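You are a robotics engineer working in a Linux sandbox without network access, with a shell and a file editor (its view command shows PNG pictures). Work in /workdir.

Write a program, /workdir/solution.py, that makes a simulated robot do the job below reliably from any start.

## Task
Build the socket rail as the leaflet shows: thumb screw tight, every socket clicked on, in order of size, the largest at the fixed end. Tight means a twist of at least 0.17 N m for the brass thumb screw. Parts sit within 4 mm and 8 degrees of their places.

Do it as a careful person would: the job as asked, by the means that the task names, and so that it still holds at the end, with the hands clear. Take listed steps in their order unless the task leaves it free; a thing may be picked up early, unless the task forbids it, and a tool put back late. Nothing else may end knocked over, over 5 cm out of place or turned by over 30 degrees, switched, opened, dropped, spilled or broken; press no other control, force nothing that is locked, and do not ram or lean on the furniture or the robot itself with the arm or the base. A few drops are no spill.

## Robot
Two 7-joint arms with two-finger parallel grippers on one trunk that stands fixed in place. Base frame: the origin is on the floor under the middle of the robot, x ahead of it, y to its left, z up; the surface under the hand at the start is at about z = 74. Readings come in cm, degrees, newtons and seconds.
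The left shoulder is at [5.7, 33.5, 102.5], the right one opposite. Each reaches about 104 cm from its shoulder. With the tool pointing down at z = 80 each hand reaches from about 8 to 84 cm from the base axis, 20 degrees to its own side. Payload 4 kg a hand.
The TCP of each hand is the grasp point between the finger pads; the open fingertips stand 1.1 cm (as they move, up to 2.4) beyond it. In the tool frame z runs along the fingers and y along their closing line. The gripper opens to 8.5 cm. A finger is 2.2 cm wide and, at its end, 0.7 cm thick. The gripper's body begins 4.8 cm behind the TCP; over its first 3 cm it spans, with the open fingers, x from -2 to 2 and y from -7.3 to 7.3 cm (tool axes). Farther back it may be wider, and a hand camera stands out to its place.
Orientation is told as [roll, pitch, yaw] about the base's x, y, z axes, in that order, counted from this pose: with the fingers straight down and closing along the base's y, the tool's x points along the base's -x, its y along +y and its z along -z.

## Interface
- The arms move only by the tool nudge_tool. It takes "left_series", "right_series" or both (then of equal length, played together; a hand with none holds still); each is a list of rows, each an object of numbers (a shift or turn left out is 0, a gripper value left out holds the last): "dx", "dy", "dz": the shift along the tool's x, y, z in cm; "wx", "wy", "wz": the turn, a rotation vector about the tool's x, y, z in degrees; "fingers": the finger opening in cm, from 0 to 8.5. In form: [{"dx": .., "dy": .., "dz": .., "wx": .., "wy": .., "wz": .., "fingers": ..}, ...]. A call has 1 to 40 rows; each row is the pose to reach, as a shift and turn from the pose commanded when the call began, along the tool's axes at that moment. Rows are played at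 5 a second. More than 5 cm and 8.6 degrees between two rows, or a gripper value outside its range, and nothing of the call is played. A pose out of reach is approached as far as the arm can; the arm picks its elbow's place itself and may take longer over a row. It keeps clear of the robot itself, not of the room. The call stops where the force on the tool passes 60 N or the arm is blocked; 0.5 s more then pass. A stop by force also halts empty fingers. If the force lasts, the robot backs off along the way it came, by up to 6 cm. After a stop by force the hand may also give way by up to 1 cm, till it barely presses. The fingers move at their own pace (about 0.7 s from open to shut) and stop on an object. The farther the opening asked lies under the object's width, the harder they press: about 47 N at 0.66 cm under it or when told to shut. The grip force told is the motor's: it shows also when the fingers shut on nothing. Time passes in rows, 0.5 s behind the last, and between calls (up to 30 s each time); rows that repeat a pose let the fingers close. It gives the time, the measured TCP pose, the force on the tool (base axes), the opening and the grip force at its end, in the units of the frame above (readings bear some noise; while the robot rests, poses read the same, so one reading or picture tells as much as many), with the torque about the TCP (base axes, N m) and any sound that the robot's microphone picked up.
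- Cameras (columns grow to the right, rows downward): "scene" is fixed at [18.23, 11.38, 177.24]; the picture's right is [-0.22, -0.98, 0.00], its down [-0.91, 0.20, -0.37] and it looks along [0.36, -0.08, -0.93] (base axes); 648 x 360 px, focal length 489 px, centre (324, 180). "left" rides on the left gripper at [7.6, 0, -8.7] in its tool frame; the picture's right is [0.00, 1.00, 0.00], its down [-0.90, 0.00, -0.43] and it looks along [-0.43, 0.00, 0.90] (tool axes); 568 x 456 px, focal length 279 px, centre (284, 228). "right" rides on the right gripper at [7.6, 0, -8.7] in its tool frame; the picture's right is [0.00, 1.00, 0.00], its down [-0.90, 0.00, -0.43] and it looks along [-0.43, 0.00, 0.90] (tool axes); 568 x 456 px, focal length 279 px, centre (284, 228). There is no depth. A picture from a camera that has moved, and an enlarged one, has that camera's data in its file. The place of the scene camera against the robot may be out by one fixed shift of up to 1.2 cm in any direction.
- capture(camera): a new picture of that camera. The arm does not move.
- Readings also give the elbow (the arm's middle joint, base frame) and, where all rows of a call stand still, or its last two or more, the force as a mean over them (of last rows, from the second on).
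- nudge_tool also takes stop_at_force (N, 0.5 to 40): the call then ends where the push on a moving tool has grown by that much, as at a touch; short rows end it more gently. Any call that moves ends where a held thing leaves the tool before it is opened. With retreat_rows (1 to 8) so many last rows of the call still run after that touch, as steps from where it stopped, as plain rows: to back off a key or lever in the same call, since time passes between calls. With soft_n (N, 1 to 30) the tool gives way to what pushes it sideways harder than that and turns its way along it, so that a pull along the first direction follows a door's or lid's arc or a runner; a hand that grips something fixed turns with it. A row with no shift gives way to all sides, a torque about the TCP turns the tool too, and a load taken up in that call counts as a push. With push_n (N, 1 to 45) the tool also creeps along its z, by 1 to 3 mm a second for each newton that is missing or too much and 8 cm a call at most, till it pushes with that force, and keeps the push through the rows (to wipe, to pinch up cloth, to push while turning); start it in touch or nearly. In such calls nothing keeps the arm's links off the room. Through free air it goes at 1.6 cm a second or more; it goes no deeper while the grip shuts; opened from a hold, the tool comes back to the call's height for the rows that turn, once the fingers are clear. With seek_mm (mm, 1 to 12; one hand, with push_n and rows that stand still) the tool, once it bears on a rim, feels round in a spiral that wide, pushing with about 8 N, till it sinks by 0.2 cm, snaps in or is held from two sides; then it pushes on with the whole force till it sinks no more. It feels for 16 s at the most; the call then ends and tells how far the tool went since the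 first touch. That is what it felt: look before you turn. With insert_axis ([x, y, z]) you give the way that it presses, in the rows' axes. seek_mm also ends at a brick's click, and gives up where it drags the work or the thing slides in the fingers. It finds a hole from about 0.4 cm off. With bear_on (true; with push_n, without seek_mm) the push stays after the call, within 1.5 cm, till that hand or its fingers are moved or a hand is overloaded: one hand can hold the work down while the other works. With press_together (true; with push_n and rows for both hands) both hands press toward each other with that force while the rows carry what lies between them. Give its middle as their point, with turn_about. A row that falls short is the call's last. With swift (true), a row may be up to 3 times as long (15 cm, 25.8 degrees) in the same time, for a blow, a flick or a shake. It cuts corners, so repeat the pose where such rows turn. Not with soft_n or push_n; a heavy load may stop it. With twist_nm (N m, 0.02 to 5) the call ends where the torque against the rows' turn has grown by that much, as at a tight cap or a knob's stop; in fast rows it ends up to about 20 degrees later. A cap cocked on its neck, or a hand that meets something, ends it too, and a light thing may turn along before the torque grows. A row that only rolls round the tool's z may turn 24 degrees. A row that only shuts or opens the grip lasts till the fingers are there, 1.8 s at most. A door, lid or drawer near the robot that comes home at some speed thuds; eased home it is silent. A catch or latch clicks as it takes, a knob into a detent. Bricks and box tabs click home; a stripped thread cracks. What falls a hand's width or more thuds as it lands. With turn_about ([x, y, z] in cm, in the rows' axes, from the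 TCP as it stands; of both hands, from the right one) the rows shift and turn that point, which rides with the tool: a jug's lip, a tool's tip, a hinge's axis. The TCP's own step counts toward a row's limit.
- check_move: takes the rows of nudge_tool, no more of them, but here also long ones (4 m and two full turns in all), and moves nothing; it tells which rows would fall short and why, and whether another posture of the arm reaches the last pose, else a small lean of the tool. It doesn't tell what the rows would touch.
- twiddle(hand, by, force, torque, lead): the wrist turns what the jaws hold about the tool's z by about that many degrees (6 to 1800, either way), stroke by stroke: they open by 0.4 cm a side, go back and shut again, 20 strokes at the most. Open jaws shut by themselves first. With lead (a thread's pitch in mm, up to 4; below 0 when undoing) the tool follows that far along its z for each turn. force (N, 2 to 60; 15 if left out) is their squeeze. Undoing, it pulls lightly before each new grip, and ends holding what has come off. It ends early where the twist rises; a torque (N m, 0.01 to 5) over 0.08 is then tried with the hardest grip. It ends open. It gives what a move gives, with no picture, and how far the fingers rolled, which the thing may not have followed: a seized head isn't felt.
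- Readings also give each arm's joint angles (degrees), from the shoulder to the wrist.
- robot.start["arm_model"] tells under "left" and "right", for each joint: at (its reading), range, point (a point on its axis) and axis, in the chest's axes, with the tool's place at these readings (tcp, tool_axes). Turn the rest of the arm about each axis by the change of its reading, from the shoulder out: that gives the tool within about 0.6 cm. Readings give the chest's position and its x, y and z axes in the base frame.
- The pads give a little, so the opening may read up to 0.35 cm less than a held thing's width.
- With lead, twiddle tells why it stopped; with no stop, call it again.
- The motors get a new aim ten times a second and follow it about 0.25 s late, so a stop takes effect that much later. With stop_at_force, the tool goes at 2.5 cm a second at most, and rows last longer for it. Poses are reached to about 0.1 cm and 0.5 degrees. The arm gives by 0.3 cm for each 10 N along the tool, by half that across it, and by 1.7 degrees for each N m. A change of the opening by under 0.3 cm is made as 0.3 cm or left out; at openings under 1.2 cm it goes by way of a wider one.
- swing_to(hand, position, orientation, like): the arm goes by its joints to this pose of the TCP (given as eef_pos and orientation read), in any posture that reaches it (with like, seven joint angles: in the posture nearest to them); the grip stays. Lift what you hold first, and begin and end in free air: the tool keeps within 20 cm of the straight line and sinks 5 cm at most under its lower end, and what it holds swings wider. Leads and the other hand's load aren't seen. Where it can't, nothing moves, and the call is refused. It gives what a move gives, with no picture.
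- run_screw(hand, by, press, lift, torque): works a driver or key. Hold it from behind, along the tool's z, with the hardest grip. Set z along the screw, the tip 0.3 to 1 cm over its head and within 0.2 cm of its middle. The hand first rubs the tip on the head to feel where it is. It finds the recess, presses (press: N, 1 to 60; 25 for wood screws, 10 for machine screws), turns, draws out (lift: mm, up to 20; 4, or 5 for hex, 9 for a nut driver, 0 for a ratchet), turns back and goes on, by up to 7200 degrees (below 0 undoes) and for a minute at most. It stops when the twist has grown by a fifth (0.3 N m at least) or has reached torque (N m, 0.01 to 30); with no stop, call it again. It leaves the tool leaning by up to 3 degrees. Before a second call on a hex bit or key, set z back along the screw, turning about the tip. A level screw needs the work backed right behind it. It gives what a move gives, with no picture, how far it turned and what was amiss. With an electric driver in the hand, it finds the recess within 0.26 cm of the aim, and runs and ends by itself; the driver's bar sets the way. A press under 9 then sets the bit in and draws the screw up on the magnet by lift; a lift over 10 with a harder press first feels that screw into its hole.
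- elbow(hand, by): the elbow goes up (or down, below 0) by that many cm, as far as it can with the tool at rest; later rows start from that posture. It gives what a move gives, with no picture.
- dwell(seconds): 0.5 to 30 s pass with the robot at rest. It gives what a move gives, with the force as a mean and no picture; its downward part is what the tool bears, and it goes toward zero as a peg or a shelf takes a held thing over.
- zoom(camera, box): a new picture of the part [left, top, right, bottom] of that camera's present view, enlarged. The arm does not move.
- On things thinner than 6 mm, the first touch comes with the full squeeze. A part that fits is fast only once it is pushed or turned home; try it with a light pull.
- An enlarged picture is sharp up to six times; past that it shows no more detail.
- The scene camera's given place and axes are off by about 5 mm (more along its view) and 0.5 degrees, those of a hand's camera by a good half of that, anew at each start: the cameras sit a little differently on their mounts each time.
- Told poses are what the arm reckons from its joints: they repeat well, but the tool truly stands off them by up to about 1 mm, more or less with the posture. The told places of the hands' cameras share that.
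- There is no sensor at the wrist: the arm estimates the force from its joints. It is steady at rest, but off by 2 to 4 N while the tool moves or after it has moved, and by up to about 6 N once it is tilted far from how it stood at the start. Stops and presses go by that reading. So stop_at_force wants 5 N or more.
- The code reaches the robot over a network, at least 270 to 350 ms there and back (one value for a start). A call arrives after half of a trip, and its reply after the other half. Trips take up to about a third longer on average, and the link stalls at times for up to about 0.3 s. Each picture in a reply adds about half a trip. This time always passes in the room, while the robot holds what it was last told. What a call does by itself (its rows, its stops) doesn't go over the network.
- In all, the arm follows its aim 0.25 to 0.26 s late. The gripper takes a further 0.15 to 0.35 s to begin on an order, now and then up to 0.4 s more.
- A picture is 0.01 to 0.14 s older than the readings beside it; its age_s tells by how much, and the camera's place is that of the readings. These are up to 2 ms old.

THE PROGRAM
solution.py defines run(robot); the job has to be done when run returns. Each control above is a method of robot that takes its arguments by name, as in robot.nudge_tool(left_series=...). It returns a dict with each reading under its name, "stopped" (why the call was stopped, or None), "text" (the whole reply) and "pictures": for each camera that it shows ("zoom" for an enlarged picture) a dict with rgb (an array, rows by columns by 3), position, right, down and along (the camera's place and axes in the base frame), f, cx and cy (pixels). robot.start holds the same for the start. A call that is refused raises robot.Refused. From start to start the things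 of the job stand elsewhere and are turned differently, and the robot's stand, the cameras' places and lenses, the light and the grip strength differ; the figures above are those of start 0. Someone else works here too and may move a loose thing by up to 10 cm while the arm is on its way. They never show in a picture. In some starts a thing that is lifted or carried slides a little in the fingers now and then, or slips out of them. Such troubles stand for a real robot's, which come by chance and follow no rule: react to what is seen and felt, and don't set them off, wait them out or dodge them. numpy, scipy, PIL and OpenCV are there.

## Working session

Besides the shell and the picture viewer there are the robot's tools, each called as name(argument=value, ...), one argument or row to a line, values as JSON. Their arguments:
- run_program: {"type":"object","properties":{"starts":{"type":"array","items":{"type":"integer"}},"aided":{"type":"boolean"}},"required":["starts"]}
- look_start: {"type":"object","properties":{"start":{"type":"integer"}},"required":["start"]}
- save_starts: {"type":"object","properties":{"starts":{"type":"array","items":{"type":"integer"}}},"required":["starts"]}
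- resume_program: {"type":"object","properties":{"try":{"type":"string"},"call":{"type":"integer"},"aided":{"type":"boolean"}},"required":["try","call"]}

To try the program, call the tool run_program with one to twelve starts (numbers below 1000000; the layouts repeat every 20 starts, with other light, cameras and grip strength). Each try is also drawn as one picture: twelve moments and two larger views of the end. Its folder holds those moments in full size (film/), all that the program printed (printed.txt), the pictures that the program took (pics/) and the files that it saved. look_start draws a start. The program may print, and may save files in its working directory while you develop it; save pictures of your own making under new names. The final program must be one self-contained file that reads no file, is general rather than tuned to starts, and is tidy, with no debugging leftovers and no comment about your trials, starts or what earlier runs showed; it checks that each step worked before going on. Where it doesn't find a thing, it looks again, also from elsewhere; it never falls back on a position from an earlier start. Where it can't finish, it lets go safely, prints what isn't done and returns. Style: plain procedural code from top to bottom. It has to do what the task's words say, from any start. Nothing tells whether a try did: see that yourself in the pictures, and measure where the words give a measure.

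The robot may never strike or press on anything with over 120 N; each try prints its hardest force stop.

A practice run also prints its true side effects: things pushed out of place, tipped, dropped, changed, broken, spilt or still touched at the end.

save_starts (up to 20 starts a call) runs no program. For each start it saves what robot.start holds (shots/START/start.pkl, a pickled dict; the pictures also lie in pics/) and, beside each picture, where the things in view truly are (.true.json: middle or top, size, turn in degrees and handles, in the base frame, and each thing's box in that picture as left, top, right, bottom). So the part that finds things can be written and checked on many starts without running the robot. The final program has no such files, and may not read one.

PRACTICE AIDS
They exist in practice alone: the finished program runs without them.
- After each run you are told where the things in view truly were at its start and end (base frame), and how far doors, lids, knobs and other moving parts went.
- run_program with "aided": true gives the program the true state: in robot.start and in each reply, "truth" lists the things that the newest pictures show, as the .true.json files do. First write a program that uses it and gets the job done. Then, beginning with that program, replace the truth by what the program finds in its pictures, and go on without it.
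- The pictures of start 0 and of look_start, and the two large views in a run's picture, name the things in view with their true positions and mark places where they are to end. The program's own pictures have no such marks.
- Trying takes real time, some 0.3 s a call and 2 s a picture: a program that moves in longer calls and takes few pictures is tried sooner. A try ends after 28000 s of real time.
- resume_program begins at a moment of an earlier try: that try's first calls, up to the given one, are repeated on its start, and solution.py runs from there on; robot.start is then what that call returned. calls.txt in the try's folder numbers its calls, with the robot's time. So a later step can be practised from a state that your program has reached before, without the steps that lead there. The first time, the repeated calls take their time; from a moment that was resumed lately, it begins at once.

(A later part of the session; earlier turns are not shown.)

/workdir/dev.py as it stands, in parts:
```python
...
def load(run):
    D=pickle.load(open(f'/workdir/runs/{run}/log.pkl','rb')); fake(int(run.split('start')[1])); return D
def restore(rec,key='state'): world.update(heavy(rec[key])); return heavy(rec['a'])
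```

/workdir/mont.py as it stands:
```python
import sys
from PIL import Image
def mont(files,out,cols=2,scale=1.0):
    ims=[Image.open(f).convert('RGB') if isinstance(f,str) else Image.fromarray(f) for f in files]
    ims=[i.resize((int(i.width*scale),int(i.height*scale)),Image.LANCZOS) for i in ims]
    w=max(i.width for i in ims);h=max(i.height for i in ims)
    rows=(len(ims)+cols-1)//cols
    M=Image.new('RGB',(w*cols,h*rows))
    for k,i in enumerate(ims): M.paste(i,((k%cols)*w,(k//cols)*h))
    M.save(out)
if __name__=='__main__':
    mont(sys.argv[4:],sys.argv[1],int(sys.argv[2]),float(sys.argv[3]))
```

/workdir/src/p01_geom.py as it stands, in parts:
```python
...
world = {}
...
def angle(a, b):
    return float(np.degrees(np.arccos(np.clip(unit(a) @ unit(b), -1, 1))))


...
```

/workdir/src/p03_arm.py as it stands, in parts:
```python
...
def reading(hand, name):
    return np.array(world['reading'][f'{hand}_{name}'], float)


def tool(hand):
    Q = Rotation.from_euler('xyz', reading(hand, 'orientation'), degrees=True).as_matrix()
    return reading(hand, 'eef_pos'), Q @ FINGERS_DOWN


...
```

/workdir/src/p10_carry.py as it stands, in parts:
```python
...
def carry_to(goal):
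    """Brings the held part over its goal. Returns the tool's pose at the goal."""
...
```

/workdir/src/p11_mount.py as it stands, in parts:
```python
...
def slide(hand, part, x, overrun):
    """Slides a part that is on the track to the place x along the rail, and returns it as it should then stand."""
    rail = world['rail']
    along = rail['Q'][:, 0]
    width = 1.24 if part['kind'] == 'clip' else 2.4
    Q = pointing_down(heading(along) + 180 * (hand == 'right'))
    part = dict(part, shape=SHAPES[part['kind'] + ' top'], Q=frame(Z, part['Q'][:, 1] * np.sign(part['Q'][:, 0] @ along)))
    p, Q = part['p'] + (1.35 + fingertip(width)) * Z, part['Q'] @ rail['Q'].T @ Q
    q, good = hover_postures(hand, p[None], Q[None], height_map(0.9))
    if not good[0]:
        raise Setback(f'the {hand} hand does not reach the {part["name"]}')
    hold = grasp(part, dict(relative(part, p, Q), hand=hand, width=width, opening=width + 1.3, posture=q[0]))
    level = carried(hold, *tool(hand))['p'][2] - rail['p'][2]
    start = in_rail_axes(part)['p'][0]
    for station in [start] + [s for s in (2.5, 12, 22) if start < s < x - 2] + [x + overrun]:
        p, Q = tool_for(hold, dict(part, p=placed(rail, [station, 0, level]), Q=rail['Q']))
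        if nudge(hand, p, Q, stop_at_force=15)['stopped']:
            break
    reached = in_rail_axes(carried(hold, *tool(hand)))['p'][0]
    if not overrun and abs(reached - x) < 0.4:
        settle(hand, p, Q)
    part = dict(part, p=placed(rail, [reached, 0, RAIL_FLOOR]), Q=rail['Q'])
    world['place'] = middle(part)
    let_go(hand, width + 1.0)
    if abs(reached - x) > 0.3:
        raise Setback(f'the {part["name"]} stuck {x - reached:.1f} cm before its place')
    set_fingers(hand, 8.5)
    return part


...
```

View /workdir/runs/013_start0/film.png

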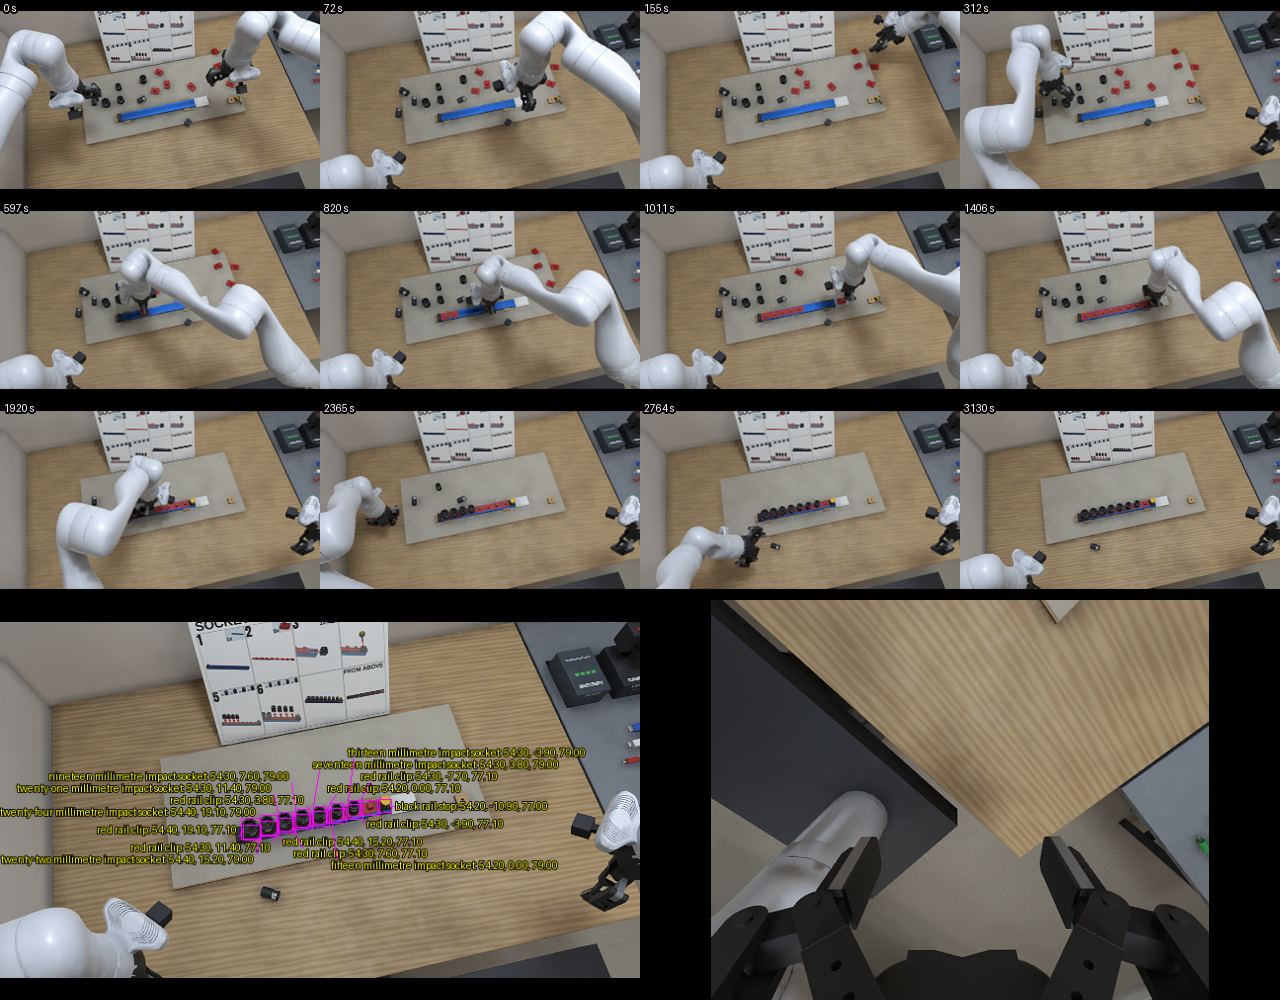

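```bash
cd /workdir && sed -n '130,256p' runs/013_start0/trace.txt | grep -v "plan_grip\|^ *view" | cut -c1-190 | sed 's/stop_at_force/saf/; s/; the commanded.*//'
```

```text
> mount_runner #244 clip
  = <clip [-0.9   0.    2.45] t150 m0.71/0.00 right w1.24 o2.5 c0.8> 0.2s
  = <clip [0.   0.   2.53] t180 m0.70/0.00 right w1.24 o2.5 c-0.3> 0.1s
  = <clip [0.   0.   2.53] t180 m0.76/0.00 right w1.24 o2.5 c-0.3> 0.1s
  = <clip [0.   0.   2.53] t180 m0.72/0.00 right w1.24 o2.5 c-0.3> 0.1s
  = <clip [0.   0.   2.53] t180 m0.74/0.00 right w1.24 o2.5 c-0.2> 0.1s
  = <clip [-1.02 -0.    2.35] t135 m0.71/0.00 right w1.24 o2.5 c0.8> 0.1s
  = <clip [-0.    0.    2.53] t180 m0.76/0.00 right w1.24 o2.5 c-0.1> 0.1s
  = <clip [ 0.   -0.    2.53] t180 m0.70/0.00 right w1.24 o2.5 c-0.2> 0.1s
 > grasp #244 <clip [ 62.39 -12.99  76.44] t0 m0.72/0.00> <clip [0.   0.   2.53] t180 m0.72/0.00 right w1.24 o2.5 c-0.3>
  #245 nudge r  [ 39.55 -10.44  88.96] [ 31.8  -6.5 -50.9] F [ 1.2 -1.3 -0.9] Mz 0.31 w 8.52
  > refit #249 right <clip [ 62.39 -12.99  76.44] t0 m0.72/0.00>
   = <clip [ 62.33 -12.98  76.44] t0 m0.73/0.45> [-0.07  0.01  0.  ]
  #251 nudge r  [ 62.42 -13.01  85.47] [   0.1    0.1 -149.3] F [-1.9 -0.4  0.2] Mz 0.1 w 2.61
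  #252 nudge r {'saf': 8} [ 62.33 -12.98  81.94] [   0.1    0.1 -149.3] F [-0.4 -2.8  1.1] Mz 0.13 w 2.61
  #253 nudge r {'saf': 8} [ 62.29 -12.94  78.93] [  -0.1   -0.1 -149.6] F [-1.7 -1.1  2.1] Mz 0.19 w 2.61
  #254 nudge r  [ 62.32 -12.97  79.01] [  -0.1   -0.1 -149.6] F [-1.6 -1.2  2.2] Mz 0.2 w 0.0
  !! the fingers closed to 0.0 cm on the clip
 !! the fingers closed to 0.0 cm on the clip
> make_safe #254
 #255 nudge r  [ 62.32 -12.98  79.01] [  -0.1   -0.1 -149.6] F [-1.7 -1.2  2.2] Mz 0.2 w 0.81
 #256 nudge r {'saf': 20} [ 62.28 -13.    85.51] [  -0.1   -0.1 -149.6] F [-1.2 -2.8 -2.9] Mz -0.01 w 0.81
> look_at #256 [ 62.39 -12.99  76.44]
 #257 nudge r  [ 62.28 -13.    85.49] [  -0.1   -0.1 -149.6] F [-1.1 -2.9 -2.9] Mz -0.01 w 8.52
 =
> take_stock #266
 #269 nudge l  [ 26.99  36.   101.97] [  0.2   0.  135.2] F [1.2 1.5 1.5] Mz 0.03 w 8.52
 #283 nudge r  [ 27.02 -35.96 102.02] [   0.    -0.2 -135.1] F [-1.4 -2.  -2. ] Mz 0.0 w 8.52
 > survey #293 [{} {} {}]
 > look_at #293 [ 60.19 -19.03  77.09]
  #294 nudge r  [ 45.97  -8.04 106.21] [ -0.1   0.  -90.1] F [-1.  -2.2 -1.2] Mz 0.1 w 8.52
  = <clip [ 60.21 -19.35  76.41] t0 m0.71/0.00>
> mount_runner #303 clip
  = <clip [ 0.   -0.    2.53] t180 m0.71/0.00 right w1.24 o2.5 c-0.3> 0.1s
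  = <clip [-0.9   0.    2.45] t150 m0.71/0.00 right w1.24 o2.5 c0.8> 0.1s
  = <clip [0.   0.   2.53] t180 m0.70/0.00 right w1.24 o2.5 c-0.3> 0.1s
  = <clip [0.   0.   2.53] t180 m0.76/0.00 right w1.24 o2.5 c-0.3> 0.1s
  = <clip [0.   0.   2.53] t180 m0.74/0.00 right w1.24 o2.5 c-0.2> 0.1s
  = <clip [-1.02 -0.    2.35] t135 m0.71/0.00 right w1.24 o2.5 c0.8> 0.1s
  = <clip [-0.    0.    2.53] t180 m0.76/0.00 right w1.24 o2.5 c-0.1> 0.1s
  = <clip [ 0.   -0.    2.53] t180 m0.70/0.00 right w1.24 o2.5 c-0.2> 0.1s
 > grasp #303 <clip [ 60.21 -19.35  76.41] t0 m0.71/0.00> <clip [ 0.   -0.    2.53] t180 m0.71/0.00 right w1.24 o2.5 c-0.3>
  #304 nudge r  [ 53.75 -22.88  88.93] [-31.5  -6.3 110.8] F [ 0.5 -1.7 -0.3] Mz 0.23 w 8.52
  > refit #307 right <clip [ 60.21 -19.35  76.41] t0 m0.71/0.00>
   = <clip [ 60.19 -19.34  76.41] t0 m0.67/0.42> [-0.02  0.01  0.  ]
  #309 nudge r  [ 60.19 -19.32  85.45] [   0.1    0.1 -150. ] F [-2.  -1.4 -0.2] Mz 0.02 w 2.52
  #310 nudge r {'saf': 8} [ 60.24 -19.38  81.95] [   0.1    0.  -150. ] F [-1.6 -2.2  1.1] Mz 0.04 w 2.52
  #311 nudge r {'saf': 8} [ 60.11 -19.32  78.92] [   0.1    0.  -150. ] F [-0.9 -1.2 -0.5] Mz 0.17 w 2.52
  #312 nudge r  [ 60.14 -19.34  78.95] [  -0.2   -0.3 -150. ] F [-1.3 -2.  -0.1] Mz 0.07 w 1.23
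 #313 nudge r  [ 60.16 -19.32  82.45] [  -0.2   -0.3 -150. ] F [-2.3 -1.4 -3. ] Mz -0.03 w 1.23
 > set_down #313 {tilt 0}
  #316 nudge r {'saf': 8} [ 54.26 -15.46  80.7 ] [  0.1  -0.2 -90. ] F [-1.  -1.7  0.5] Mz 0.15 w 1.23
  #317 nudge r {'saf': 6} [ 54.13 -15.39  79.67] [ -0.3   0.3 -89.9] F [-0.3 -2.8  1.5] Mz 0.06 w 1.23 stopped in row 4 (right hand): the force on the tool changed by as much as wa
  #318 nudge r  [ 54.23 -15.52  79.79] [ -0.3   0.3 -90. ] F [-1.1 -2.7  0.5] Mz -0.06 w 1.23
  #319 nudge r  [ 54.23 -15.51  79.79] [ -0.3   0.3 -90. ] F [-1.1 -2.7  0.6] Mz -0.05 w 2.52
  #320 nudge r {'saf': 20} [ 54.18 -15.48  86.27] [ -0.2   0.3 -90. ] F [-0.4 -1.8 -2.1] Mz -0.12 w 2.52
 > slide #320 right <clip [ 54.22 -15.42  77.17] t0 m0.71/0.00 right w1.23 o2.5 c-0.3> 23 0
  > grasp #320 <clip [ 54.22 -15.42  77.17] t0 m0.71/0.00 right w1.23 o2.5 c-0.3> <clip [-0.    0.    2.53] t180 m0.71/0.00 right w1.24 o2.5 c-0.3>
   #321 nudge r  [ 54.18 -15.47  86.24] [ -0.3   0.3 -89.9] F [-0.4 -1.8 -2.2] Mz -0.1 w 8.52
   > refit #322 right <clip [ 54.22 -15.42  77.17] t0 m0.71/0.00 right w1.23 o2.5 c-0.3>
    = <clip [ 54.25 -15.49  77.17] t0 m0.75/0.50 right w1.23 o2.5 c-0.3> [ 0.04 -0.07  0.  ]
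   #324 nudge r  [ 54.23 -15.43  86.2 ] [  0.2   0.2 -90. ] F [-1.1 -2.9  0. ] Mz -0.01 w 2.52
   #325 nudge r {'saf': 8} [ 54.22 -15.48  82.67] [ -0.1  -0.4 -90. ] F [ 0.3 -2.2  1.8] Mz 0.15 w 2.52
   #326 nudge r {'saf': 8} [ 54.21 -15.5   79.72] [ -0.4   0.2 -90. ] F [-0.7 -0.5 -0.3] Mz 0.08 w 2.52
   #327 nudge r  [ 54.22 -15.5   79.74] [ -0.4   0.2 -90. ] F [-0.7 -0.6 -0.2] Mz 0.09 w 1.23
  #328 nudge r {'saf': 15} [ 54.24 -15.39  79.75] [  0.2   0.1 -90. ] F [-0.6 -1.2  2.4] Mz 0.13 w 1.23
  #329 nudge r {'saf': 15} [54.26 -9.88 79.74] [  0.2   0.1 -90. ] F [ 0.1 -3.3  0.4] Mz 0.0 w 1.23
  #330 nudge r {'saf': 15} [54.17 -0.31 79.7 ] [  0.   -0.4 -90. ] F [-0.1 -2.4 -0.7] Mz 0.06 w 1.23
  #331 nudge r {'saf': 15} [54.3  10.63 79.69] [  0.   0. -90.] F [-0.8 -2.8 -0.5] Mz 0.11 w 1.23
  #332 nudge r {'saf': 15} [54.16 10.72 79.78] [  0.1   0.  -90. ] F [ 0.4 -1.2 -2. ] Mz 0.16 w 1.23
  #333 nudge r {'saf': 15} [54.25 10.59 79.8 ] [  0.1   0.  -90. ] F [-1.  -2.6  0.6] Mz 0.09 w 1.23
  #334 nudge r {'saf': 15} [54.28 10.72 79.72] [ -0.4   0.2 -90. ] F [-0.3 -2.8  0.1] Mz 0.1 w 1.23
  #335 nudge r  [54.28 10.71 79.71] [ -0.4   0.2 -90. ] F [-0.4 -3.1 -0.3] Mz 0.11 w 2.19
  #336 nudge r {'saf': 20} [54.23 10.69 86.22] [ -0.4   0.2 -90. ] F [-1.2 -1.3  0.6] Mz 0.02 w 2.19
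  #337 nudge r  [54.23 10.69 86.18] [ -0.4   0.2 -90. ] F [-1.1 -1.2  0.6] Mz 0.02 w 8.49
 > slide #337 left <clip [54.22 10.64 77.17] t0 m0.71/0.00 right w1.23 o2.5 c-0.3> 31.5 0.25
  > grasp #337 <clip [54.22 10.64 77.17] t0 m0.71/0.00 right w1.23 o2.5 c-0.3> <clip [ 0.   -0.    2.53] t180 m0.71/0.00 left w1.24 o2.5 c-0.3>
   #342 nudge l  [ 26.97  35.99 102.01] [  0.1   0.2 134.9] F [0.9 1.3 1.5] Mz -0.19 w 8.52
   > refit #345 left <clip [54.22 10.64 77.17] t0 m0.71/0.00 right w1.23 o2.5 c-0.3>
    = <clip [54.26 10.71 77.17] t0 m0.73/0.48 right w1.23 o2.5 c-0.3> [ 0.04  0.06 -0.  ]
   #347 nudge l  [54.2  10.58 86.17] [ 0.  -0.1 89.9] F [1.2 3.1 0. ] Mz -0.18 w 2.61
   #348 nudge l {'saf': 8} [54.3  10.81 82.75] [ 0.1 -0.1 89.9] F [1.  1.6 1.5] Mz -0.15 w 2.61
   #349 nudge l {'saf': 8} [54.22 10.69 79.67] [ 0.  -0.1 90.4] F [0.4 1.8 0.8] Mz -0.04 w 2.61
   #350 nudge l  [54.22 10.64 79.71] [ 0.   0.3 90.4] F [1.2 1.4 1.2] Mz -0.12 w 1.23
  #351 nudge l {'saf': 15} [54.22 10.64 79.72] [-0.1 -0.2 89.9] F [1.  1.9 1.9] Mz -0.16 w 1.23
  #352 nudge l {'saf': 15} [54.23 19.14 79.71] [-0.1  0.  89.9] F [-0.5 -0.1  1. ] Mz -0.06 w 1.23
  #353 nudge l  [54.26 19.27 79.6 ] [-0.1 -0.1 89.9] F [0.7 1.2 1.4] Mz -0.03 w 2.19
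  #354 nudge l {'saf': 20} [54.27 19.31 86.24] [-0.2  0.  89.9] F [-0.2  1.4  0.2] Mz -0.24 w 2.19
  #355 nudge l  [54.26 19.3  86.19] [-0.1  0.  89.9] F [-0.3  1.5  0. ] Mz -0.23 w 8.49
 > confirm #355 left <clip [54.22 19.21 77.17] t0 m0.71/0.00 right w1.23 o2.5 c-0.3> 0.3
  > refit #355 left <clip [54.22 19.21 77.17] t0 m0.71/0.00 right w1.23 o2.5 c-0.3>
   = <clip [54.28 19.24 77.17] t0 m0.72/0.56 right w1.23 o2.5 c-0.3> [ 0.07  0.04 -0.  ]
```

```bash
cd /workdir && cat > tr.sh <<'E'
#!/bin/bash
# tr.sh run from to
sed -n "$2,$3p" runs/$1/trace.txt | grep -v "> plan_grip\|^ *view\|> refit" | sed 's/stop_at_force/saf/; s/; the commanded.*//; s/stopped in row \([0-9]*\) ([a-z]* hand): the force on the tool changed.*/TOUCH/; s/  */ /g; s/nudge //; s/\[ /[/g; s/ \]/]/g' | cut -c1-${4:-170}
E
chmod +x tr.sh; ./tr.sh 013_start0 607 688
```

```text
 = <stop [54.28 -15.43 77.02] t0 m0.73/0.74 right w2.40 o3.7 c-0.3> [0.07 -0.01 0.]
 #623 r [54.21 -15.38 86.15] [0.1 0.1 -89.9] F [-0.5 0. -1.9] Mz 0.12 w 3.69
 #624 r {'saf': 8} [54.29 -15.52 82.62] [0. 0. -89.9] F [-2.1 0.2 1.3] Mz 0.11 w 3.69
 #625 r {'saf': 8} [54.25 -15.37 79.67] [0.1 0. -89.9] F [0. -1.6 2.7] Mz 0.12 w 3.69
 #626 r [54.26 -15.45 79.73] [0.1 0.1 -90.4] F [0. -0.6 2.4] Mz 0.19 w 2.4
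 #627 r {'saf': 15} [54.25 -15.44 79.75] [0. -0.5 -89.9] F [-1.4 -2.5 2.] Mz 0.08 w 2.4
 #628 r {'saf': 15} [54.16 -10.86 79.69] [-0.1 0.3 -89.8] F [-1.5 -4.3 -1.6] Mz -0.02 w 2.4
 #629 r {'saf': 15} [54.23 -10.89 79.71] [-0.2 0. -90.2] F [-1.4 -3.1 -1.] Mz 0.01 w 2.4
 #630 r [54.21 -10.91 79.74] [-0.2 0.1 -90.2] F [-2.4 -2.8 -1.4] Mz 0.05 w 3.39
 #631 r {'saf': 20} [54.21 -10.85 86.27] [-0.1 0.1 -90.2] F [-0.9 -0.6 -1.9] Mz 0.01 w 3.39
 #632 r [54.22 -10.85 86.22] [-0.2 0.1 -90.2] F [-0.9 -0.5 -2.] Mz 0.01 w 8.52
 > confirm #632 right <stop [54.22 -10.82 77.02] t0 m0.81/0.00 right w2.40 o3.7 c-0.3> 0.3
 = <stop [54.24 -10.91 77.02] t0 m0.75/0.64 right w2.40 o3.7 c-0.3> [0.02 -0.09 0.]
> mount_screw #633 screw
 = None 0.1s
 > make_handy #633 <screw [52.02 -31.59 76.53] t90 m0.65/0.00> right
 = <screw [2.6 -0. 1.52] t90 m0.65/0.00 right w0.58 o1.9 c1.7> 0.2s
 > grasp #633 <screw [52.02 -31.59 76.53] t90 m0.65/0.00> <screw [2.6 -0. 1.52] t90 m0.65/0.00 right w0.58 o1.9 c1.7>
 #634 r [54.22 -10.85 86.22] [-0.2 0.1 -90.2] F [-0.9 -0.5 -2.] Mz 0.01 w 8.52
 = <screw [52. -31.53 76.53] t90 m0.64/0.62> [-0.02 0.07 -0.]
 #638 r [49.57 -32.45 84.52] [-0.2 -0.1 -160.3] F [-1.4 0.2 -1.4] Mz -0.07 w 1.89
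 #639 r {'saf': 8} [49.56 -32.43 81.05] [0.3 -0.4 -160.3] F [-0.4 -2.4 0.6] Mz 0.22 w 1.89
 #640 r {'saf': 8} [49.59 -32.37 78.09] [-0.2 -0.2 -160.8] F [-1.3 -0.9 0.6] Mz 0.05 w 1.89
 #641 r [49.6 -32.37 78.13] [-0.2 -0.1 -160.8] F [-1.2 -0.9 0.7] Mz 0.07 w 0.57
 #642 r [49.6 -32.39 81.67] [-0.2 -0.1 -160.8] F [-2.7 -0.7 -3.3] Mz -0.04 w 0.51
 > set_down #642 {tilt 90}
 #645 r {'saf': 8} [59.01 -33.51 78.99] [-0.1 -0.1 -90.] F [-0.9 -0.3 1.4] Mz 0.19 w 0.51
 #646 r {'saf': 6} [59.03 -33.55 78.1] [0.4 0.4 -90.] F [-3.1 -3.6 5.3] Mz 0.17 w 0.51
 #647 r [59.03 -33.56 78.09] [0.4 0.5 -90.] F [-1.6 -3.6 1.4] Mz 0.16 w 1.89
 #648 r {'saf': 20} [58.98 -33.53 84.41] [0.3 0. -90.] F [-2.1 -2.9 -1.3] Mz -0.01 w 1.89
 > look_at #648 [59. -31. 76.44]
 #649 r [58.97 -33.53 84.4] [0.3 0. -90.] F [-2. -2.9 -1.4] Mz 0.0 w 8.52
 = <screw [58.6 -31.02 76.51] t90 m0.68/0.00>
 = <screw [0.1 -0. 2.06] t150 m0.68/0.00 right w2.44 o3.7 c1.6> 0.1s
 > grasp #657 <screw [58.6 -31.02 76.51] t90 m0.68/0.00> <screw [0.1 -0. 2.06] t150 m0.68/0.00 right w2.44 o3.7 c1.6>
 #658 r [52.56 -34.89 88.33] [-31.7 -6.2 110.6] F [0.6 -4.3 -2.5] Mz 0.47 w 8.52
 = <screw [58.53 -30.95 76.51] t90 m0.65/0.48> [-0.05 0.07 -0.]
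 #665 r [58.56 -29.13 83.99] [-0.3 59.5 89.7] F [-3.9 0.1 -2.1] Mz 0.42 w 3.75
 #666 r {'saf': 8} [58.6 -29.21 80.44] [-0.2 59.6 90.2] F [-1.7 0. -1.] Mz 0.21 w 3.75
 #667 r {'saf': 8} [58.48 -29.15 77.49] [0.4 59.7 90.2] F [-3.1 1.5 -2.3] Mz 0.45 w 3.75
 #668 r [58.47 -29.14 77.52] [0.4 59.6 90.2] F [-3.3 2. -1.7] Mz 0.49 w 2.43
 #669 r [58.49 -29.16 81.] [0.5 59.6 90.2] F [-1.6 2.8 -3.1] Mz 0.15 w 2.43
 = held <screw [-0.01 -0. 2.09] t149 m0.86/0.76 right w2.43 o3.7 c1.6> [1.84 -0. 5.18] axis [-0.51 -0. -0.86] was [1.85 -0. 5.19] [-0.5 -0. -0.87]
 #673 r {'saf': 10} [54.27 -9.87 84.81] [-0.2 -30.7 -89.6] F [-2.4 -1.4 -1.] Mz 0.28 w 2.43
 #674 r {'saf': 15} [54.21 -9.8 83.82] [0.3 -30.9 -90.5] F [-2.7 -0.8 -0.2] Mz 0.41 w 2.43
 #675 r {'push_n': 8, 'seek_mm': 4} [54.27 -9.78 81.32] [-0.3 -31.6 -89.4] F [-0.6 -1.5 -2.7] Mz 0.13 w 2.43 the right tool went since the first touch: [0.06, 0.01, 0.0] 
 #676 r [54.28 -9.78 81.33] [-0.4 -31.6 -89.3] F [-0.1 -1.5 -1.9] Mz 0.13 w 3.99
 #677 r {'saf': 20} [54.33 -9.74 87.81] [-0.4 -31.5 -89.3] F [-1.1 -1.6 -3.6] Mz 0.09 w 3.99
 > grasp #677 <screw [54.24 -10.91 79.52] t0 m0.86/0.76 right w2.43 o3.7 c1.6> <screw [0. 0. 2.04] t180 m0.86/0.76 right w2.44 o3.8 c1.6>
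 #678 r [54.33 -9.76 87.75] [-0.4 -31.6 -89.3] F [-1.1 -1.6 -3.7] Mz 0.12 w 8.52
 = <screw [54.32 -10.9 79.52] t0 m0.66/0.82 right w2.43 o3.7 c1.6> [0.08 0.01 0.]
 #682 r [54.21 -10.88 88.07] [-0.2 0.2 -90.] F [-1.3 -0.4 -1.4] Mz 0.16 w 3.84
 #683 r {'saf': 8} [54.34 -10.95 84.52] [0.2 0. -90.] F [-1.2 -2.6 1.9] Mz 0.17 w 3.81
 #684 r {'saf': 8} [54.31 -10.91 81.6] [0.2 0. -90.] F [0.2 -0.6 -1.1] Mz 0.08 w 3.81
 #685 r [54.26 -10.9 81.62] [0.1 -0.5 -90.] F [-2.8 -1.2 1.] Mz 0.04 w 2.43
 #686 twidd r [54.22 -10.88 81.62] [0.9 0.1 89.8] F [0.5 0. -2.4] Mz 0.1 w 3.63 fingers rolled: 900.0
 #687 twidd r [54.24 -10.95 81.68] [0.7 -0.6 138.1] F [-1.5 -1.7 -1.1] Mz 0.04 w 3.63 fingers rolled: 530.0 stopped: the twist at the wrist rose to the torque asked for
 #688 twidd r [54.31 -10.96 81.72] [0.8 -0.6 130.] F [-0.1 -2.2 1.4] Mz 0.06 w 3.6 fingers rolled: 2.0 stopped: the twist at the wrist rose to the torque asked for
 #689 r [54.31 -10.96 81.72] [0.8 -0.6 130.] F [-0.1 -2.3 1.4] Mz 0.04 w 3.99
 #690 r {'saf': 20} [54.39 -10.95 88.26] [0.7 -0.5 130.] F [-1.9 -3.4 0.3] Mz 0.0 w 3.99
 #691 r [54.4 -10.93 88.2] [0.8 -0.6 130.] F [-2. -3.5 0.3] Mz -0.02 w 8.49
 > confirm #691 right <screw [54.24 -10.91 79.12] t0 m0.86/0.76 right w2.43 o3.7 c1.6> 0.3
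 = <screw [54.22 -10.85 79.12] t0 m0.64/0.60 right w2.43 o3.7 c1.6> [-0.02 0.05 0.]
```

```bash
cd /workdir && ./tr.sh 013_start0 699 812
```

```text
 #702 l {'saf': 8} [62.29 26.6 80.] [-0.2 0.2 179.8] F [-1.9 0.5 -0.4] Mz -0.04 w 4.8
 #703 l [62.29 26.63 80.04] [-0.1 0.2 179.8] F [-1.8 0.5 -0.6] Mz -0.06 w 3.45
 #704 l [62.27 26.57 83.52] [-0.2 0.2 179.8] F [-0.2 1.2 -2.6] Mz -0.19 w 3.45
 > set_on_stud #704 left 0 89.99628779616584
 = <clip [54.24 19.13 77.17] t0 m0.65/0.52 right w1.23 o2.5 c-0.3> [-0.04 -0.11 -0.]
 #708 l [49.34 19.17 86.77] [0. 0.1 90.] F [1.3 0.6 -1.9] Mz -0.12 w 3.45
 = held <socket 24 [-0.11 -0. 2.79] t179 m0.85/0.24 left w3.45 o4.8 c-0.3> [-0.12 -0. 4.69] axis [0.01 -0. -1.] was [-0.11 0. 4.75] [-0. 0. -1.]
 #710 l [54.17 19.12 86.83] [0.2 0.5 50.1] F [0.5 -0.3 -1.9] Mz -0.22 w 3.45
 #711 l {'saf': 10} [54.21 19.04 83.54] [-0.3 0.3 49.7] F [-0.7 1.3 -1.2] Mz -0.14 w 3.45
 #712 l {'saf': 15} [54.23 19.03 83.5] [0.2 0.5 50.2] F [-1.3 0.5 -0.7] Mz -0.18 w 3.45
 #713 l {'saf': 15} [54.13 19.06 83.55] [-0.1 0.9 50.2] F [0. 0.1 -1.4] Mz -0.18 w 3.45
 #714 l {'saf': 15} [54.16 19.16 83.49] [-0.3 0.3 49.7] F [-0.1 0.1 -1.6] Mz -0.18 w 3.45
 #715 l {'saf': 6} [54.29 19.13 83.25] [-0.2 0.2 49.7] F [1. -0.2 -0.9] Mz -0.25 w 3.45 TOUCH
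 #716 l {'push_n': 8} [54.29 19.12 83.21] [0.2 0.5 50.3] F [0.9 0.3 6.] Mz -0.21 w 3.45
 #717 l {'push_n': 8} [54.29 19.12 83.21] [0.1 0.4 55.8] F [0. 1.2 6.9] Mz -0.26 w 3.45
 #718 l {'push_n': 8} [54.28 19.11 83.21] [0.1 0.4 61.9] F [-0.6 1.5 5.8] Mz -0.22 w 3.45
 #719 l {'push_n': 8} [54.27 19.12 83.21] [0. 0.4 67.9] F [-0.4 2.4 6.1] Mz -0.22 w 3.45
 #720 l {'push_n': 8} [54.29 19.14 83.2] [0.2 0.6 74.] F [-0.7 3.2 6.6] Mz -0.2 w 3.45
 #721 l {'push_n': 8} [54.31 19.14 83.2] [0.3 0.7 80.1] F [-0.7 2.6 6.7] Mz -0.25 w 3.45
 #722 l {'push_n': 8} [54.29 19.13 83.21] [0. 0.7 86.] F [-0.6 2.1 7.2] Mz -0.24 w 3.45
 #723 l {'push_n': 8} [54.27 19.09 82.69] [0. 0.6 92.] F [0.2 1.4 4.9] Mz -0.18 w 3.45
 #724 l {'push_n': 10} [54.27 19.08 82.39] [-0.1 0.5 89.1] F [-1.8 1.2 7.7] Mz -0.13 w 3.45
 #725 l [54.25 19.08 82.4] [-0.3 0.5 89.1] F [0.8 0.4 3.] Mz -0.16 w 3.45
 #726 l [54.27 19.08 82.41] [0. 0.5 89.] F [0.6 0.1 -1.4] Mz -0.15 w 3.96
 #727 l {'saf': 20} [54.2 19.11 85.24] [-0.1 0.5 89.] F [1.7 0.7 -0.9] Mz -0.22 w 3.96
 #728 l [54.2 19.11 85.2] [0. 0.5 89.] F [1.6 0.7 -1.] Mz -0.21 w 2.37
 #729 l {'saf': 10} [54.32 19.15 84.77] [-0.1 0. 90.] F [2.6 0.8 -0.2] Mz -0.09 w 2.37
 #730 l {'saf': 8} [54.36 19.14 83.8] [0.3 -0.1 90.] F [1.1 2.1 0.7] Mz -0.13 w 2.37 TOUCH
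 #731 l {'push_n': 15} [54.37 19.12 83.65] [0.1 -0.1 90.] F [-2. 2.8 14.5] Mz -0.1 w 2.4
 #732 l {'push_n': 25} [54.39 19.13 83.24] [0.2 0. 90.] F [-4.1 3.5 24.9] Mz -0.16 w 2.49 heard: snap
 #733 l [54.21 19.16 87.89] [0. 0. 90.] F [2.5 2.9 -0.6] Mz -0.11 w 2.37
 #734 l [54.17 19.15 87.93] [0. 0. 90.] F [2.2 2.8 0.1] Mz -0.11 w 8.52
 > confirm #734 left <socket 24 [54.28 19.16 79.02] t0 m0.85/0.24 left w3.45 o4.8 c-0.3> 0.3
 = <socket 24 [54.29 19.11 79.02] t0 m0.66/0.22 left w3.45 o4.8 c-0.3> [0.01 -0.05 -0.]
> mount_socket #735 socket 22
 = <socket 22 [0. 0. 2.83] t180 m0.86/0.00 left w3.23 o4.5 c-0.3> 0.1s
 > grasp #735 <socket 22 [70.06 8.29 77.16] t0 m0.86/0.00> <socket 22 [0. 0. 2.83] t180 m0.86/0.00 left w3.23 o4.5 c-0.3>
 #736 l [54.17 19.15 87.93] [0. 0. 90.] F [2.2 2.8 0.] Mz -0.13 w 8.52
 = <socket 22 [70.13 8.27 77.15] t0 m0.89/0.26> [0.06 -0.02 -0.]
 #742 l [70.1 8.32 86.46] [0.1 0. 149.8] F [1.2 0.3 -1.] Mz -0.15 w 4.53
 #743 l {'saf': 8} [70.11 8.23 82.98] [0.1 -0.1 150.3] F [0.7 1.1 0.9] Mz -0.11 w 4.53
 #744 l {'saf': 8} [70.13 8.25 80.04] [0.1 0. 149.8] F [0.2 2.1 1.2] Mz -0.08 w 4.53
 #745 l [70.15 8.28 80.05] [0. 0. 149.8] F [0.6 2.8 1.6] Mz -0.11 w 3.21
 #746 l [70.12 8.31 83.53] [0.1 0. 149.8] F [1.2 1.5 -1.8] Mz -0.1 w 3.21
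 > set_on_stud #746 left 1 89.99628779616584
 = <clip [54.24 15.29 77.17] t0 m0.66/0.29 right w1.23 o2.5 c-0.3> [-0.01 -0.15 -0.]
 #753 l [49.22 15.4 87.02] [0. 0.1 90.4] F [1.1 2.3 -1.3] Mz -0.25 w 3.21
 = held <socket 22 [-0.02 -0. 2.77] t179 m0.86/0.24 left w3.21 o4.5 c-0.3> [-0.05 -0. 4.67] axis [0.02 -0. -1.] was [-0.01 0. 4.8] [-0. 0. -1.]
 #755 l [54.35 15.38 86.69] [0. 1. 49.9] F [0.6 -0.1 0.] Mz -0.11 w 3.21
 #756 l {'saf': 10} [54.23 15.27 83.51] [0. 1. 50.] F [-0.2 1.2 -1.] Mz -0.05 w 3.21
 #757 l {'saf': 15} [54.24 15.25 83.58] [0.2 0.5 50.] F [0.3 2. -1.1] Mz -0.09 w 3.21
 #758 l {'saf': 15} [54.26 15.38 83.5] [-0.1 1. 50.] F [-0.3 2.9 -1.] Mz -0.03 w 3.21
 #759 l {'saf': 15} [54.28 15.36 83.46] [0. 1. 50.] F [0.2 3.2 -0.8] Mz -0.02 w 3.21
 #760 l {'saf': 6} [54.27 15.23 83.19] [0. 1. 50.] F [-0.2 2.8 1.] Mz 0.0 w 3.21 TOUCH
 #761 l {'push_n': 8} [54.28 15.23 83.18] [0. 1. 50.] F [-1.4 3.3 6.2] Mz -0.01 w 3.21
 #762 l {'push_n': 8} [54.26 15.22 83.18] [-0.3 0.8 55.6] F [-1.9 3.3 6.8] Mz -0.02 w 3.21
 #763 l {'push_n': 8} [54.27 15.24 83.18] [-0.2 0.8 61.8] F [-2.7 2.4 6.] Mz -0.02 w 3.21
 #764 l {'push_n': 8} [54.28 15.23 83.17] [-0.1 0.8 67.8] F [-1.7 2.6 6.] Mz -0.05 w 3.21
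 #765 l {'push_n': 8} [54.28 15.23 83.15] [-0.1 0.8 73.8] F [-2.6 1.5 7.2] Mz -0.05 w 3.21
 #766 l {'push_n': 8} [54.28 15.23 83.14] [0. 0.8 79.6] F [-3.2 2.3 6.] Mz -0.12 w 3.21
 #767 l {'push_n': 8} [54.26 15.24 83.1] [-0.2 0.8 85.9] F [-1.8 2.1 4.9] Mz -0.07 w 3.21
 #768 l {'push_n': 8} [54.29 15.24 83.04] [-0.1 0.8 92.] F [-2. 2.8 5.7] Mz -0.1 w 3.21
 #769 l {'push_n': 8} [54.29 15.23 82.59] [0. 0.8 97.7] F [-1.8 1.7 3.9] Mz -0.06 w 3.21
 #770 l {'push_n': 10} [54.31 15.2 82.43] [0. 0.8 94.9] F [-2.5 2.8 8.7] Mz -0.1 w 3.21
 #771 l [54.31 15.22 82.43] [0. 0.9 94.9] F [-1.3 1.3 4.2] Mz -0.09 w 3.21
 #772 l [54.3 15.22 82.44] [0. 0.8 94.8] F [0.1 2. 0.] Mz -0.09 w 3.75
 #773 l {'saf': 20} [54.26 15.22 85.22] [-0.1 0.8 94.8] F [-0.1 0.4 0.4] Mz -0.12 w 3.75
 #774 l [54.23 15.23 85.17] [0. 0.8 94.8] F [-0.1 0.4 0.4] Mz -0.14 w 2.16
 #775 l {'saf': 10} [54.31 15.25 84.86] [-0.3 0. 89.9] F [-0.4 0.4 -0.5] Mz -0.12 w 2.16
 #776 l {'saf': 8} [54.35 15.11 83.79] [0.2 -0.1 89.9] F [-0.4 1.9 1.3] Mz -0.12 w 2.16 TOUCH
 #777 l {'push_n': 15} [54.39 15.11 83.43] [0.3 0. 89.9] F [-3.6 2.9 12.4] Mz -0.1 w 2.19
 #778 l {'push_n': 25} [54.36 15.12 83.27] [0.2 0. 90.] F [-7.6 4.4 25.2] Mz -0.12 w 1.95 heard: snap
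 #779 l [54.25 15.23 86.52] [-0.1 0.1 90.] F [1.5 -0.8 1.9] Mz -0.1 w 2.07 stopped in row 3 (left hand): the held thing left the tool
 #780 l [54.24 15.23 86.52] [-0.1 0.1 90.] F [1.6 -0.8 1.6] Mz -0.08 w 8.52
 > confirm #780 left <socket 22 [54.31 15.18 79.02] t0 m0.86/0.24 left w3.21 o4.5 c-0.3> 0.3
 = <socket 22 [54.3 15.17 79.02] t0 m0.60/0.22 left w3.21 o4.5 c-0.3> [-0.01 -0.01 0.]
> mount_socket #781 socket 21
 = None 0.0s
 > make_handy #781 <socket 21 [69.86 35.77 76.86] t91 m0.78/0.00> left
 = <socket 21 [-0.35 -0. 1.64] t120 m0.78/0.00 left w3.08 o4.4 c1.2> 0.1s
 > grasp #781 <socket 21 [69.86 35.77 76.86] t91 m0.78/0.00> <socket 21 [-0.35 -0. 1.64] t120 m0.78/0.00 left w3.08 o4.4 c1.2>
 #782 l [54.24 15.23 86.52] [-0.1 0.1 90.] F [1.6 -0.8 1.6] Mz -0.1 w 8.52
 = <socket 21 [69.83 35.73 76.86] t91 m0.77/0.30> [-0.03 -0.04 -0.]
 #786 l [69.07 34.94 84.59] [-0.2 -30.9 46.8] F [-1.2 0.3 1.1] Mz -0.4 w 4.44
 #787 l {'saf': 8} [69.1 34.9 81.05] [-0.2 -30.9 46.3] F [1.2 0.4 -0.7] Mz -0.15 w 4.44
 #788 l {'saf': 8} [68.98 34.97 78.12] [0.6 -31.1 46.] F [0.6 1.4 0.] Mz -0.29 w 4.44
 #789 l [68.99 34.95 78.16] [0.5 -31.1 46.] F [0.6 1.6 0.1] Mz -0.3 w 3.09
 #790 l [69.01 34.91 81.57] [0.6 -31. 46.] F [1.1 0.1 -0.1] Mz -0.3 w 3.09
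 > set_down #790 {tilt 0}
 !! swing_to was refused: it found no way there; nothing moved
 !! swing_to was refused: it found no way there; nothing moved
 !! swing_to was refused: it found no way there; nothing moved
> make_safe #794
 #795 l {'saf': 20} [64.1 34.86 87.58] [-27.1 -7.7 80.8] F [1.4 0.2 0.] Mz -0.27 w 3.09
 > set_down #795 {tilt 90}
```

```bash
cd /workdir && cat > t21.py <<'E'
exec(open('dev.py').read())
def swing(hand,p,Q,q):
    print('    ',p,q.round(),'lean %.0f'%angle(Q[:,2],-Z))
for run in sys.argv[1:]:
    D=load(run); seen=0
    for r in D['notes']:
        if r['f']=='set_down' and 'refused' in r.get('e',''):
            a=restore(r); h=world['held']['hand']
            calls=[l for l in open(f'runs/{run}/calls.txt')][r['n']-1:r['n']+6]
            print(run,r['n'],'from',tool(h)[0],reading(h,'joint angles'),[c.split()[3:] for c in calls]); carry_to(a[0]); seen+=1
            if seen>7: break
E
python3 t21.py 013_start0 013_start1 | cut -c1-220
```

```text
013_start0 790 from [69.01 34.91 81.57] [11.  47.9  0.9 88.  46.5 35.7 86.8] [['nudge_tool'], ['swing_to'], ['swing_to'], ['swing_to'], ['nudge_tool'], ['swing_to'], ['swing_to']]
     [69.01 34.91 82.87] [11. 47.  1. 88. 45. 37. 89.] lean 31
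     [64.9  34.83 83.42] [  2.  38.   0. 104.  30.  13.  78.] lean 27
     [64.08 34.82 83.53] [ -5.  37.  -6. 107.  32.  10.  71.] lean 28
     [63.26 34.8  83.63] [ -3.  36.   1. 110. 150.  -6. -53.] lean 29
     [62.43 34.79 83.74] [ -6.  35.   0. 113. 106.  -8. -14.] lean 31
     [60.79 34.75 83.94] [-12.  35.   0. 118.  75. -18.   8.] lean 36
     [58.32 34.71 84.04] [-21.  38.   0. 126.  63. -38.   7.] lean 47
     [55.86 34.66 83.74] [-30.  48.   0. 133.  59. -61.   1.] lean 60
     [55.86 34.66 83.24] [-30.  46.   0. 133.  60. -60.  -1.] lean 60
013_start0 839 from [55.9  33.3  80.88] [ 26.1  53.5  -0.1 133.8 -53.4 -64.4  -6.8] [['swing_to'], ['swing_to'], ['swing_to'], ['swing_to'], ['swing_to'], ['nudge_tool'], ['nudge_tool']]
     [55.9  33.3  82.18] [ 26.  51.  -0. 134. -54. -63.  -5.] lean 60
     [56.04 33.49 82.77] [ 22.  41.  -0. 126. -72. -42.  -4.] lean 47
     [56.18 33.67 83.29] [ 16.  35.   0. 119. -96. -27.   3.] lean 35
     [56.32 33.86 83.78] [   7.   31.    0.  116. -132.  -17.   20.] lean 25
     [56.36 33.92 83.9 ] [   3.   31.   -0.  115. -148.  -14.   31.] lean 23
     [56.41 33.98 83.97] [   7.   31.    9.  116.  -13.   13. -111.] lean 22
     [56.55 34.17 83.98] [-10.  31.   0. 117. -58.  17. -79.] lean 27
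     [56.6  34.23 83.46] [-14.  31.   0. 117. -67.  22. -75.] lean 30
013_start0 846 from [56.34 33.87 87.91] [  -3.3   26.5   -9.2  113.1 -147.5  -22.3   31.5] [['nudge_tool'], ['nudge_tool'], ['nudge_tool'], ['swing_to'], ['swing_to'], ['swing_to'], ['swing_to']]
     [56.1  34.23 84.96] [-14.  31.   0. 118. -68.  22. -74.] lean 30
     [56.1  34.23 83.46] [-14.  31.   0. 118. -68.  22. -74.] lean 30
013_start0 978 from [58.84 43.15 79.74] [-21.7  56.1  -0.2 136.6  19.5 -71.8   5.4] [['swing_to'], ['swing_to'], ['swing_to'], ['swing_to'], ['nudge_tool'], ['swing_to'], ['swing_to']]
     [58.84 43.15 82.16] [-22.  51.  -0. 138.  20. -68.   4.] lean 60
     [58.97 43.08 82.53] [-27.  46.  -0. 132.  37. -52.  11.] lean 54
     [59.09 43.   82.89] [-28.  41.  -0. 125.  55. -40.  13.] lean 48
     [59.22 42.93 83.27] [-27.  38.  -0. 119.  76. -31.  10.] lean 42
     [59.41 42.81 83.83] [-22.  35.  -0. 113. 109. -21.   2.] lean 32
     [59.6  42.7  84.25] [-13.  33.   0. 111. 154. -13. -18.] lean 25
     [59.66 42.66 84.31] [-11.  33.  -2. 111.   8.  11. 136.] lean 25
     [59.79 42.59 84.27] [ -3.  34.  -0. 113.  67.  14.  90.] lean 30
     [59.79 42.59 82.58] [ -3.  34.  -0. 113.  68.  14.  89.] lean 30
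013_start0 986 from [59.64 42.7  88.26] [ -8.2  28.7   7.1 108.9 152.7 -19.6 -17.9] [['nudge_tool'], ['nudge_tool'], ['nudge_tool'], ['nudge_tool'], ['swing_to'], ['swing_to'], ['swing_to']]
     [57.74 39.04 88.32] [ -6.  25.   6. 119. 123. -10.  15.] lean 31
     [57.17 37.91 87.85] [ -4.  25.   5. 125.  50.  -7.  91.] lean 35
     [57.02 37.58 87.17] [  0.  26.   6. 127.   6. -10. 137.] lean 37
     [57.05 37.63 86.9 ] [ -3.  27.  -0. 127. 162.  11. -18.] lean 37
     [57.89 39.1  84.98] [  1.  31.   1. 123. 116.  12.  32.] lean 34
     [58.68 40.54 84.78] [ -0.  32.   0. 118.  83.  13.  70.] lean 32
     [59.79 42.59 83.56] [ -3.  35.   0. 114.  71.  14.  85.] lean 30
     [59.79 42.59 82.58] [ -3.  34.  -0. 113.  68.  14.  89.] lean 30
013_start0 1043 from [56.71 43.44 79.69] [-24.9  57.2  -1.  139.8  21.4 -75.2   8. ] [['swing_to'], ['swing_to'], ['nudge_tool'], ['swing_to'], ['swing_to'], ['swing_to'], ['nudge_tool']]
     [56.71 43.44 82.09] [-25.  52.  -1. 141.  22. -72.   6.] lean 60
     [56.86 43.4  82.47] [-31.  46.  -1. 134.  41. -54.  11.] lean 55
     [57.01 43.36 82.8 ] [-33.  41.  -1. 126.  62. -41.   9.] lean 49
     [57.17 43.31 83.19] [-31.  38.  -1. 119.  85. -34.   4.] lean 42
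     [57.4  43.25 83.77] [-25.  35.  -0. 112. 117. -26.  -3.] lean 30
     [57.62 43.19 84.24] [-15.  32.   0. 112. 152. -16. -15.] lean 23
     [57.7  43.17 84.32] [-14.  32.  -3. 113.   4.  12. 141.] lean 24
     [57.78 43.15 84.34] [ -8.  32.  -0. 115.  36.  10. 115.] lean 26
     [57.85 43.13 84.3 ] [ -4.  32.  -0. 117.  75.  13.  82.] lean 30
     [57.85 43.13 82.59] [ -4.  32.   0. 117.  76.  13.  81.] lean 30
013_start0 1051 from [57.6  43.19 88.3 ] [-11.7  27.5   4.8 109.6 155.5 -22.6 -18.9] [['nudge_tool'], ['nudge_tool'], ['swing_to'], ['zoom'], ['swing_to'], ['swing_to'], ['swing_to']]
     [55.83 39.24 88.35] [ -9.  24.   4. 120. 132. -12.   8.] lean 29
     [55.28 38.01 87.84] [ -7.  24.   3. 126.  75.  -7.  68.] lean 33
     [55.17 37.76 86.78] [  3.  25.   9. 129.  16.  -9. 129.] lean 35
     [55.25 37.92 86.44] [ -4.  26.  -1. 129. 156.  10. -10.] lean 35
     [56.01 39.62 85.54] [ -0.  28.   1. 124. 103.  11.  48.] lean 32
     [57.35 42.63 83.57] [ -3.  33.   0. 118.  82.  13.  74.] lean 30
     [57.35 42.63 82.59] [ -3.  32.   0. 118.  78.  13.  78.] lean 30
013_start0 1289 from [39.82 16.29 80.34] [ 49.   38.4   0.2 115.6  41.6  44.9  36.1] [['nudge_tool'], ['nudge_tool'], ['nudge_tool'], ['nudge_tool'], ['swing_to'], ['zoom'], ['swing_to']]
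     [39.82 16.29 82.8 ] [ 49.  35.   0. 115.  39.  48.  40.] lean 30
     [39.66 16.05 83.62] [  63.   52.    0.  106.   49.   73. -155.] lean 59
     [39.66 16.05 83.55] [  63.   52.    0.  106.   49.   73. -161.] lean 60
     [39.66 16.05 82.25] [  63.   52.    0.  106.   49.   73. -161.] lean 60
013_start1 743 from [66.39 35.82 80.69] [ -4.4  45.5   0.2 120.6   6.4 -33.9 -22.7] [['nudge_tool'], ['swing_to'], ['swing_to'], ['swing_to'], ['swing_to'], ['swing_to'], ['swing_to']]
     [66.39 35.82 83.4 ] [ -4.  41.   0. 120.   7. -30. -24.] lean 48
     [66.34 36.18 83.72] [  1.  39.   0. 115. -25. -17. -11.] lean 42
     [66.31 36.36 83.87] [  2.  38.   1. 112. -53. -12.   8.] lean 38
     [66.28 36.54 84.01] [  3.  38.   1. 108. -91. -11.  38.] lean 35
     [66.23 36.91 84.21] [   2.   38.    1.  101. -143.  -17.   74.] lean 28
     [66.21 37.09 84.3 ] [   1.   39.    0.   98. -156.  -21.   80.] lean 25
     [66.18 37.27 84.39] [ 11.  40.  20.  96. -17.  24. -71.] lean 23
     [66.1  37.81 84.61] [ -7.  40.   1.  93. -13.  29. -91.] lean 20
     [66.02 38.36 84.54] [-15.  40.   0.  97. -46.  28. -76.] lean 29
     [65.97 38.72 84.26] [-20.  42.   0. 104. -77.  30. -55.] lean 39
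     [65.94 38.9  84.04] [-22.  43.   0. 107. -93.  34. -44.] lean 45
     [65.94 38.9  82.28] [-22.  43.   0. 107. -93.  34. -44.] lean 45
013_start1 937 from [59.17 31.68 81.03] [ 13.5  54.5   0.9 138.2 -21.  -72.   -5.8] [['swing_to'], ['swing_to'], ['swing_to'], ['swing_to'], ['swing_to'], ['nudge_tool'], ['nudge_tool']]
     [59.17 31.68 82.31] [ 14.  52.   1. 139. -21. -70.  -5.] lean 61
     [59.35 31.36 82.91] [ 19.  43.   1. 131. -42. -46. -14.] lean 52
     [59.54 31.05 83.52] [ 18.  37.   1. 122. -68. -30. -13.] lean 42
     [59.72 30.73 84.11] [  14.   34.    1.  115. -101.  -19.   -2.] lean 32
     [59.91 30.41 84.58] [   6.   32.    0.  112. -154.  -12.   29.] lean 25
     [59.97 30.31 84.67] [   4.   32.    2.  112.   -4.   11. -127.] lean 25
     [60.09 30.1  84.72] [ -3.  33.   0. 112. -48.  15. -96.] lean 27
     [60.15 29.99 84.17] [ -7.  33.  -0. 112. -59.  20. -90.] lean 30
013_start1 944 from [59.88 30.42 88.63] [  -0.7   28.2   -9.   109.6 -149.5  -20.    26.4] [['nudge_tool'], ['nudge_tool'], ['nudge_tool'], ['swing_to'], ['swing_to'], ['swing_to'], ['swing_to']]
     [60.15 29.99 85.67] [ -7.  33.  -0. 112. -59.  20. -90.] lean 30
     [60.15 29.99 84.17] [ -7.  33.  -0. 112. -59.  20. -90.] lean 30
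```

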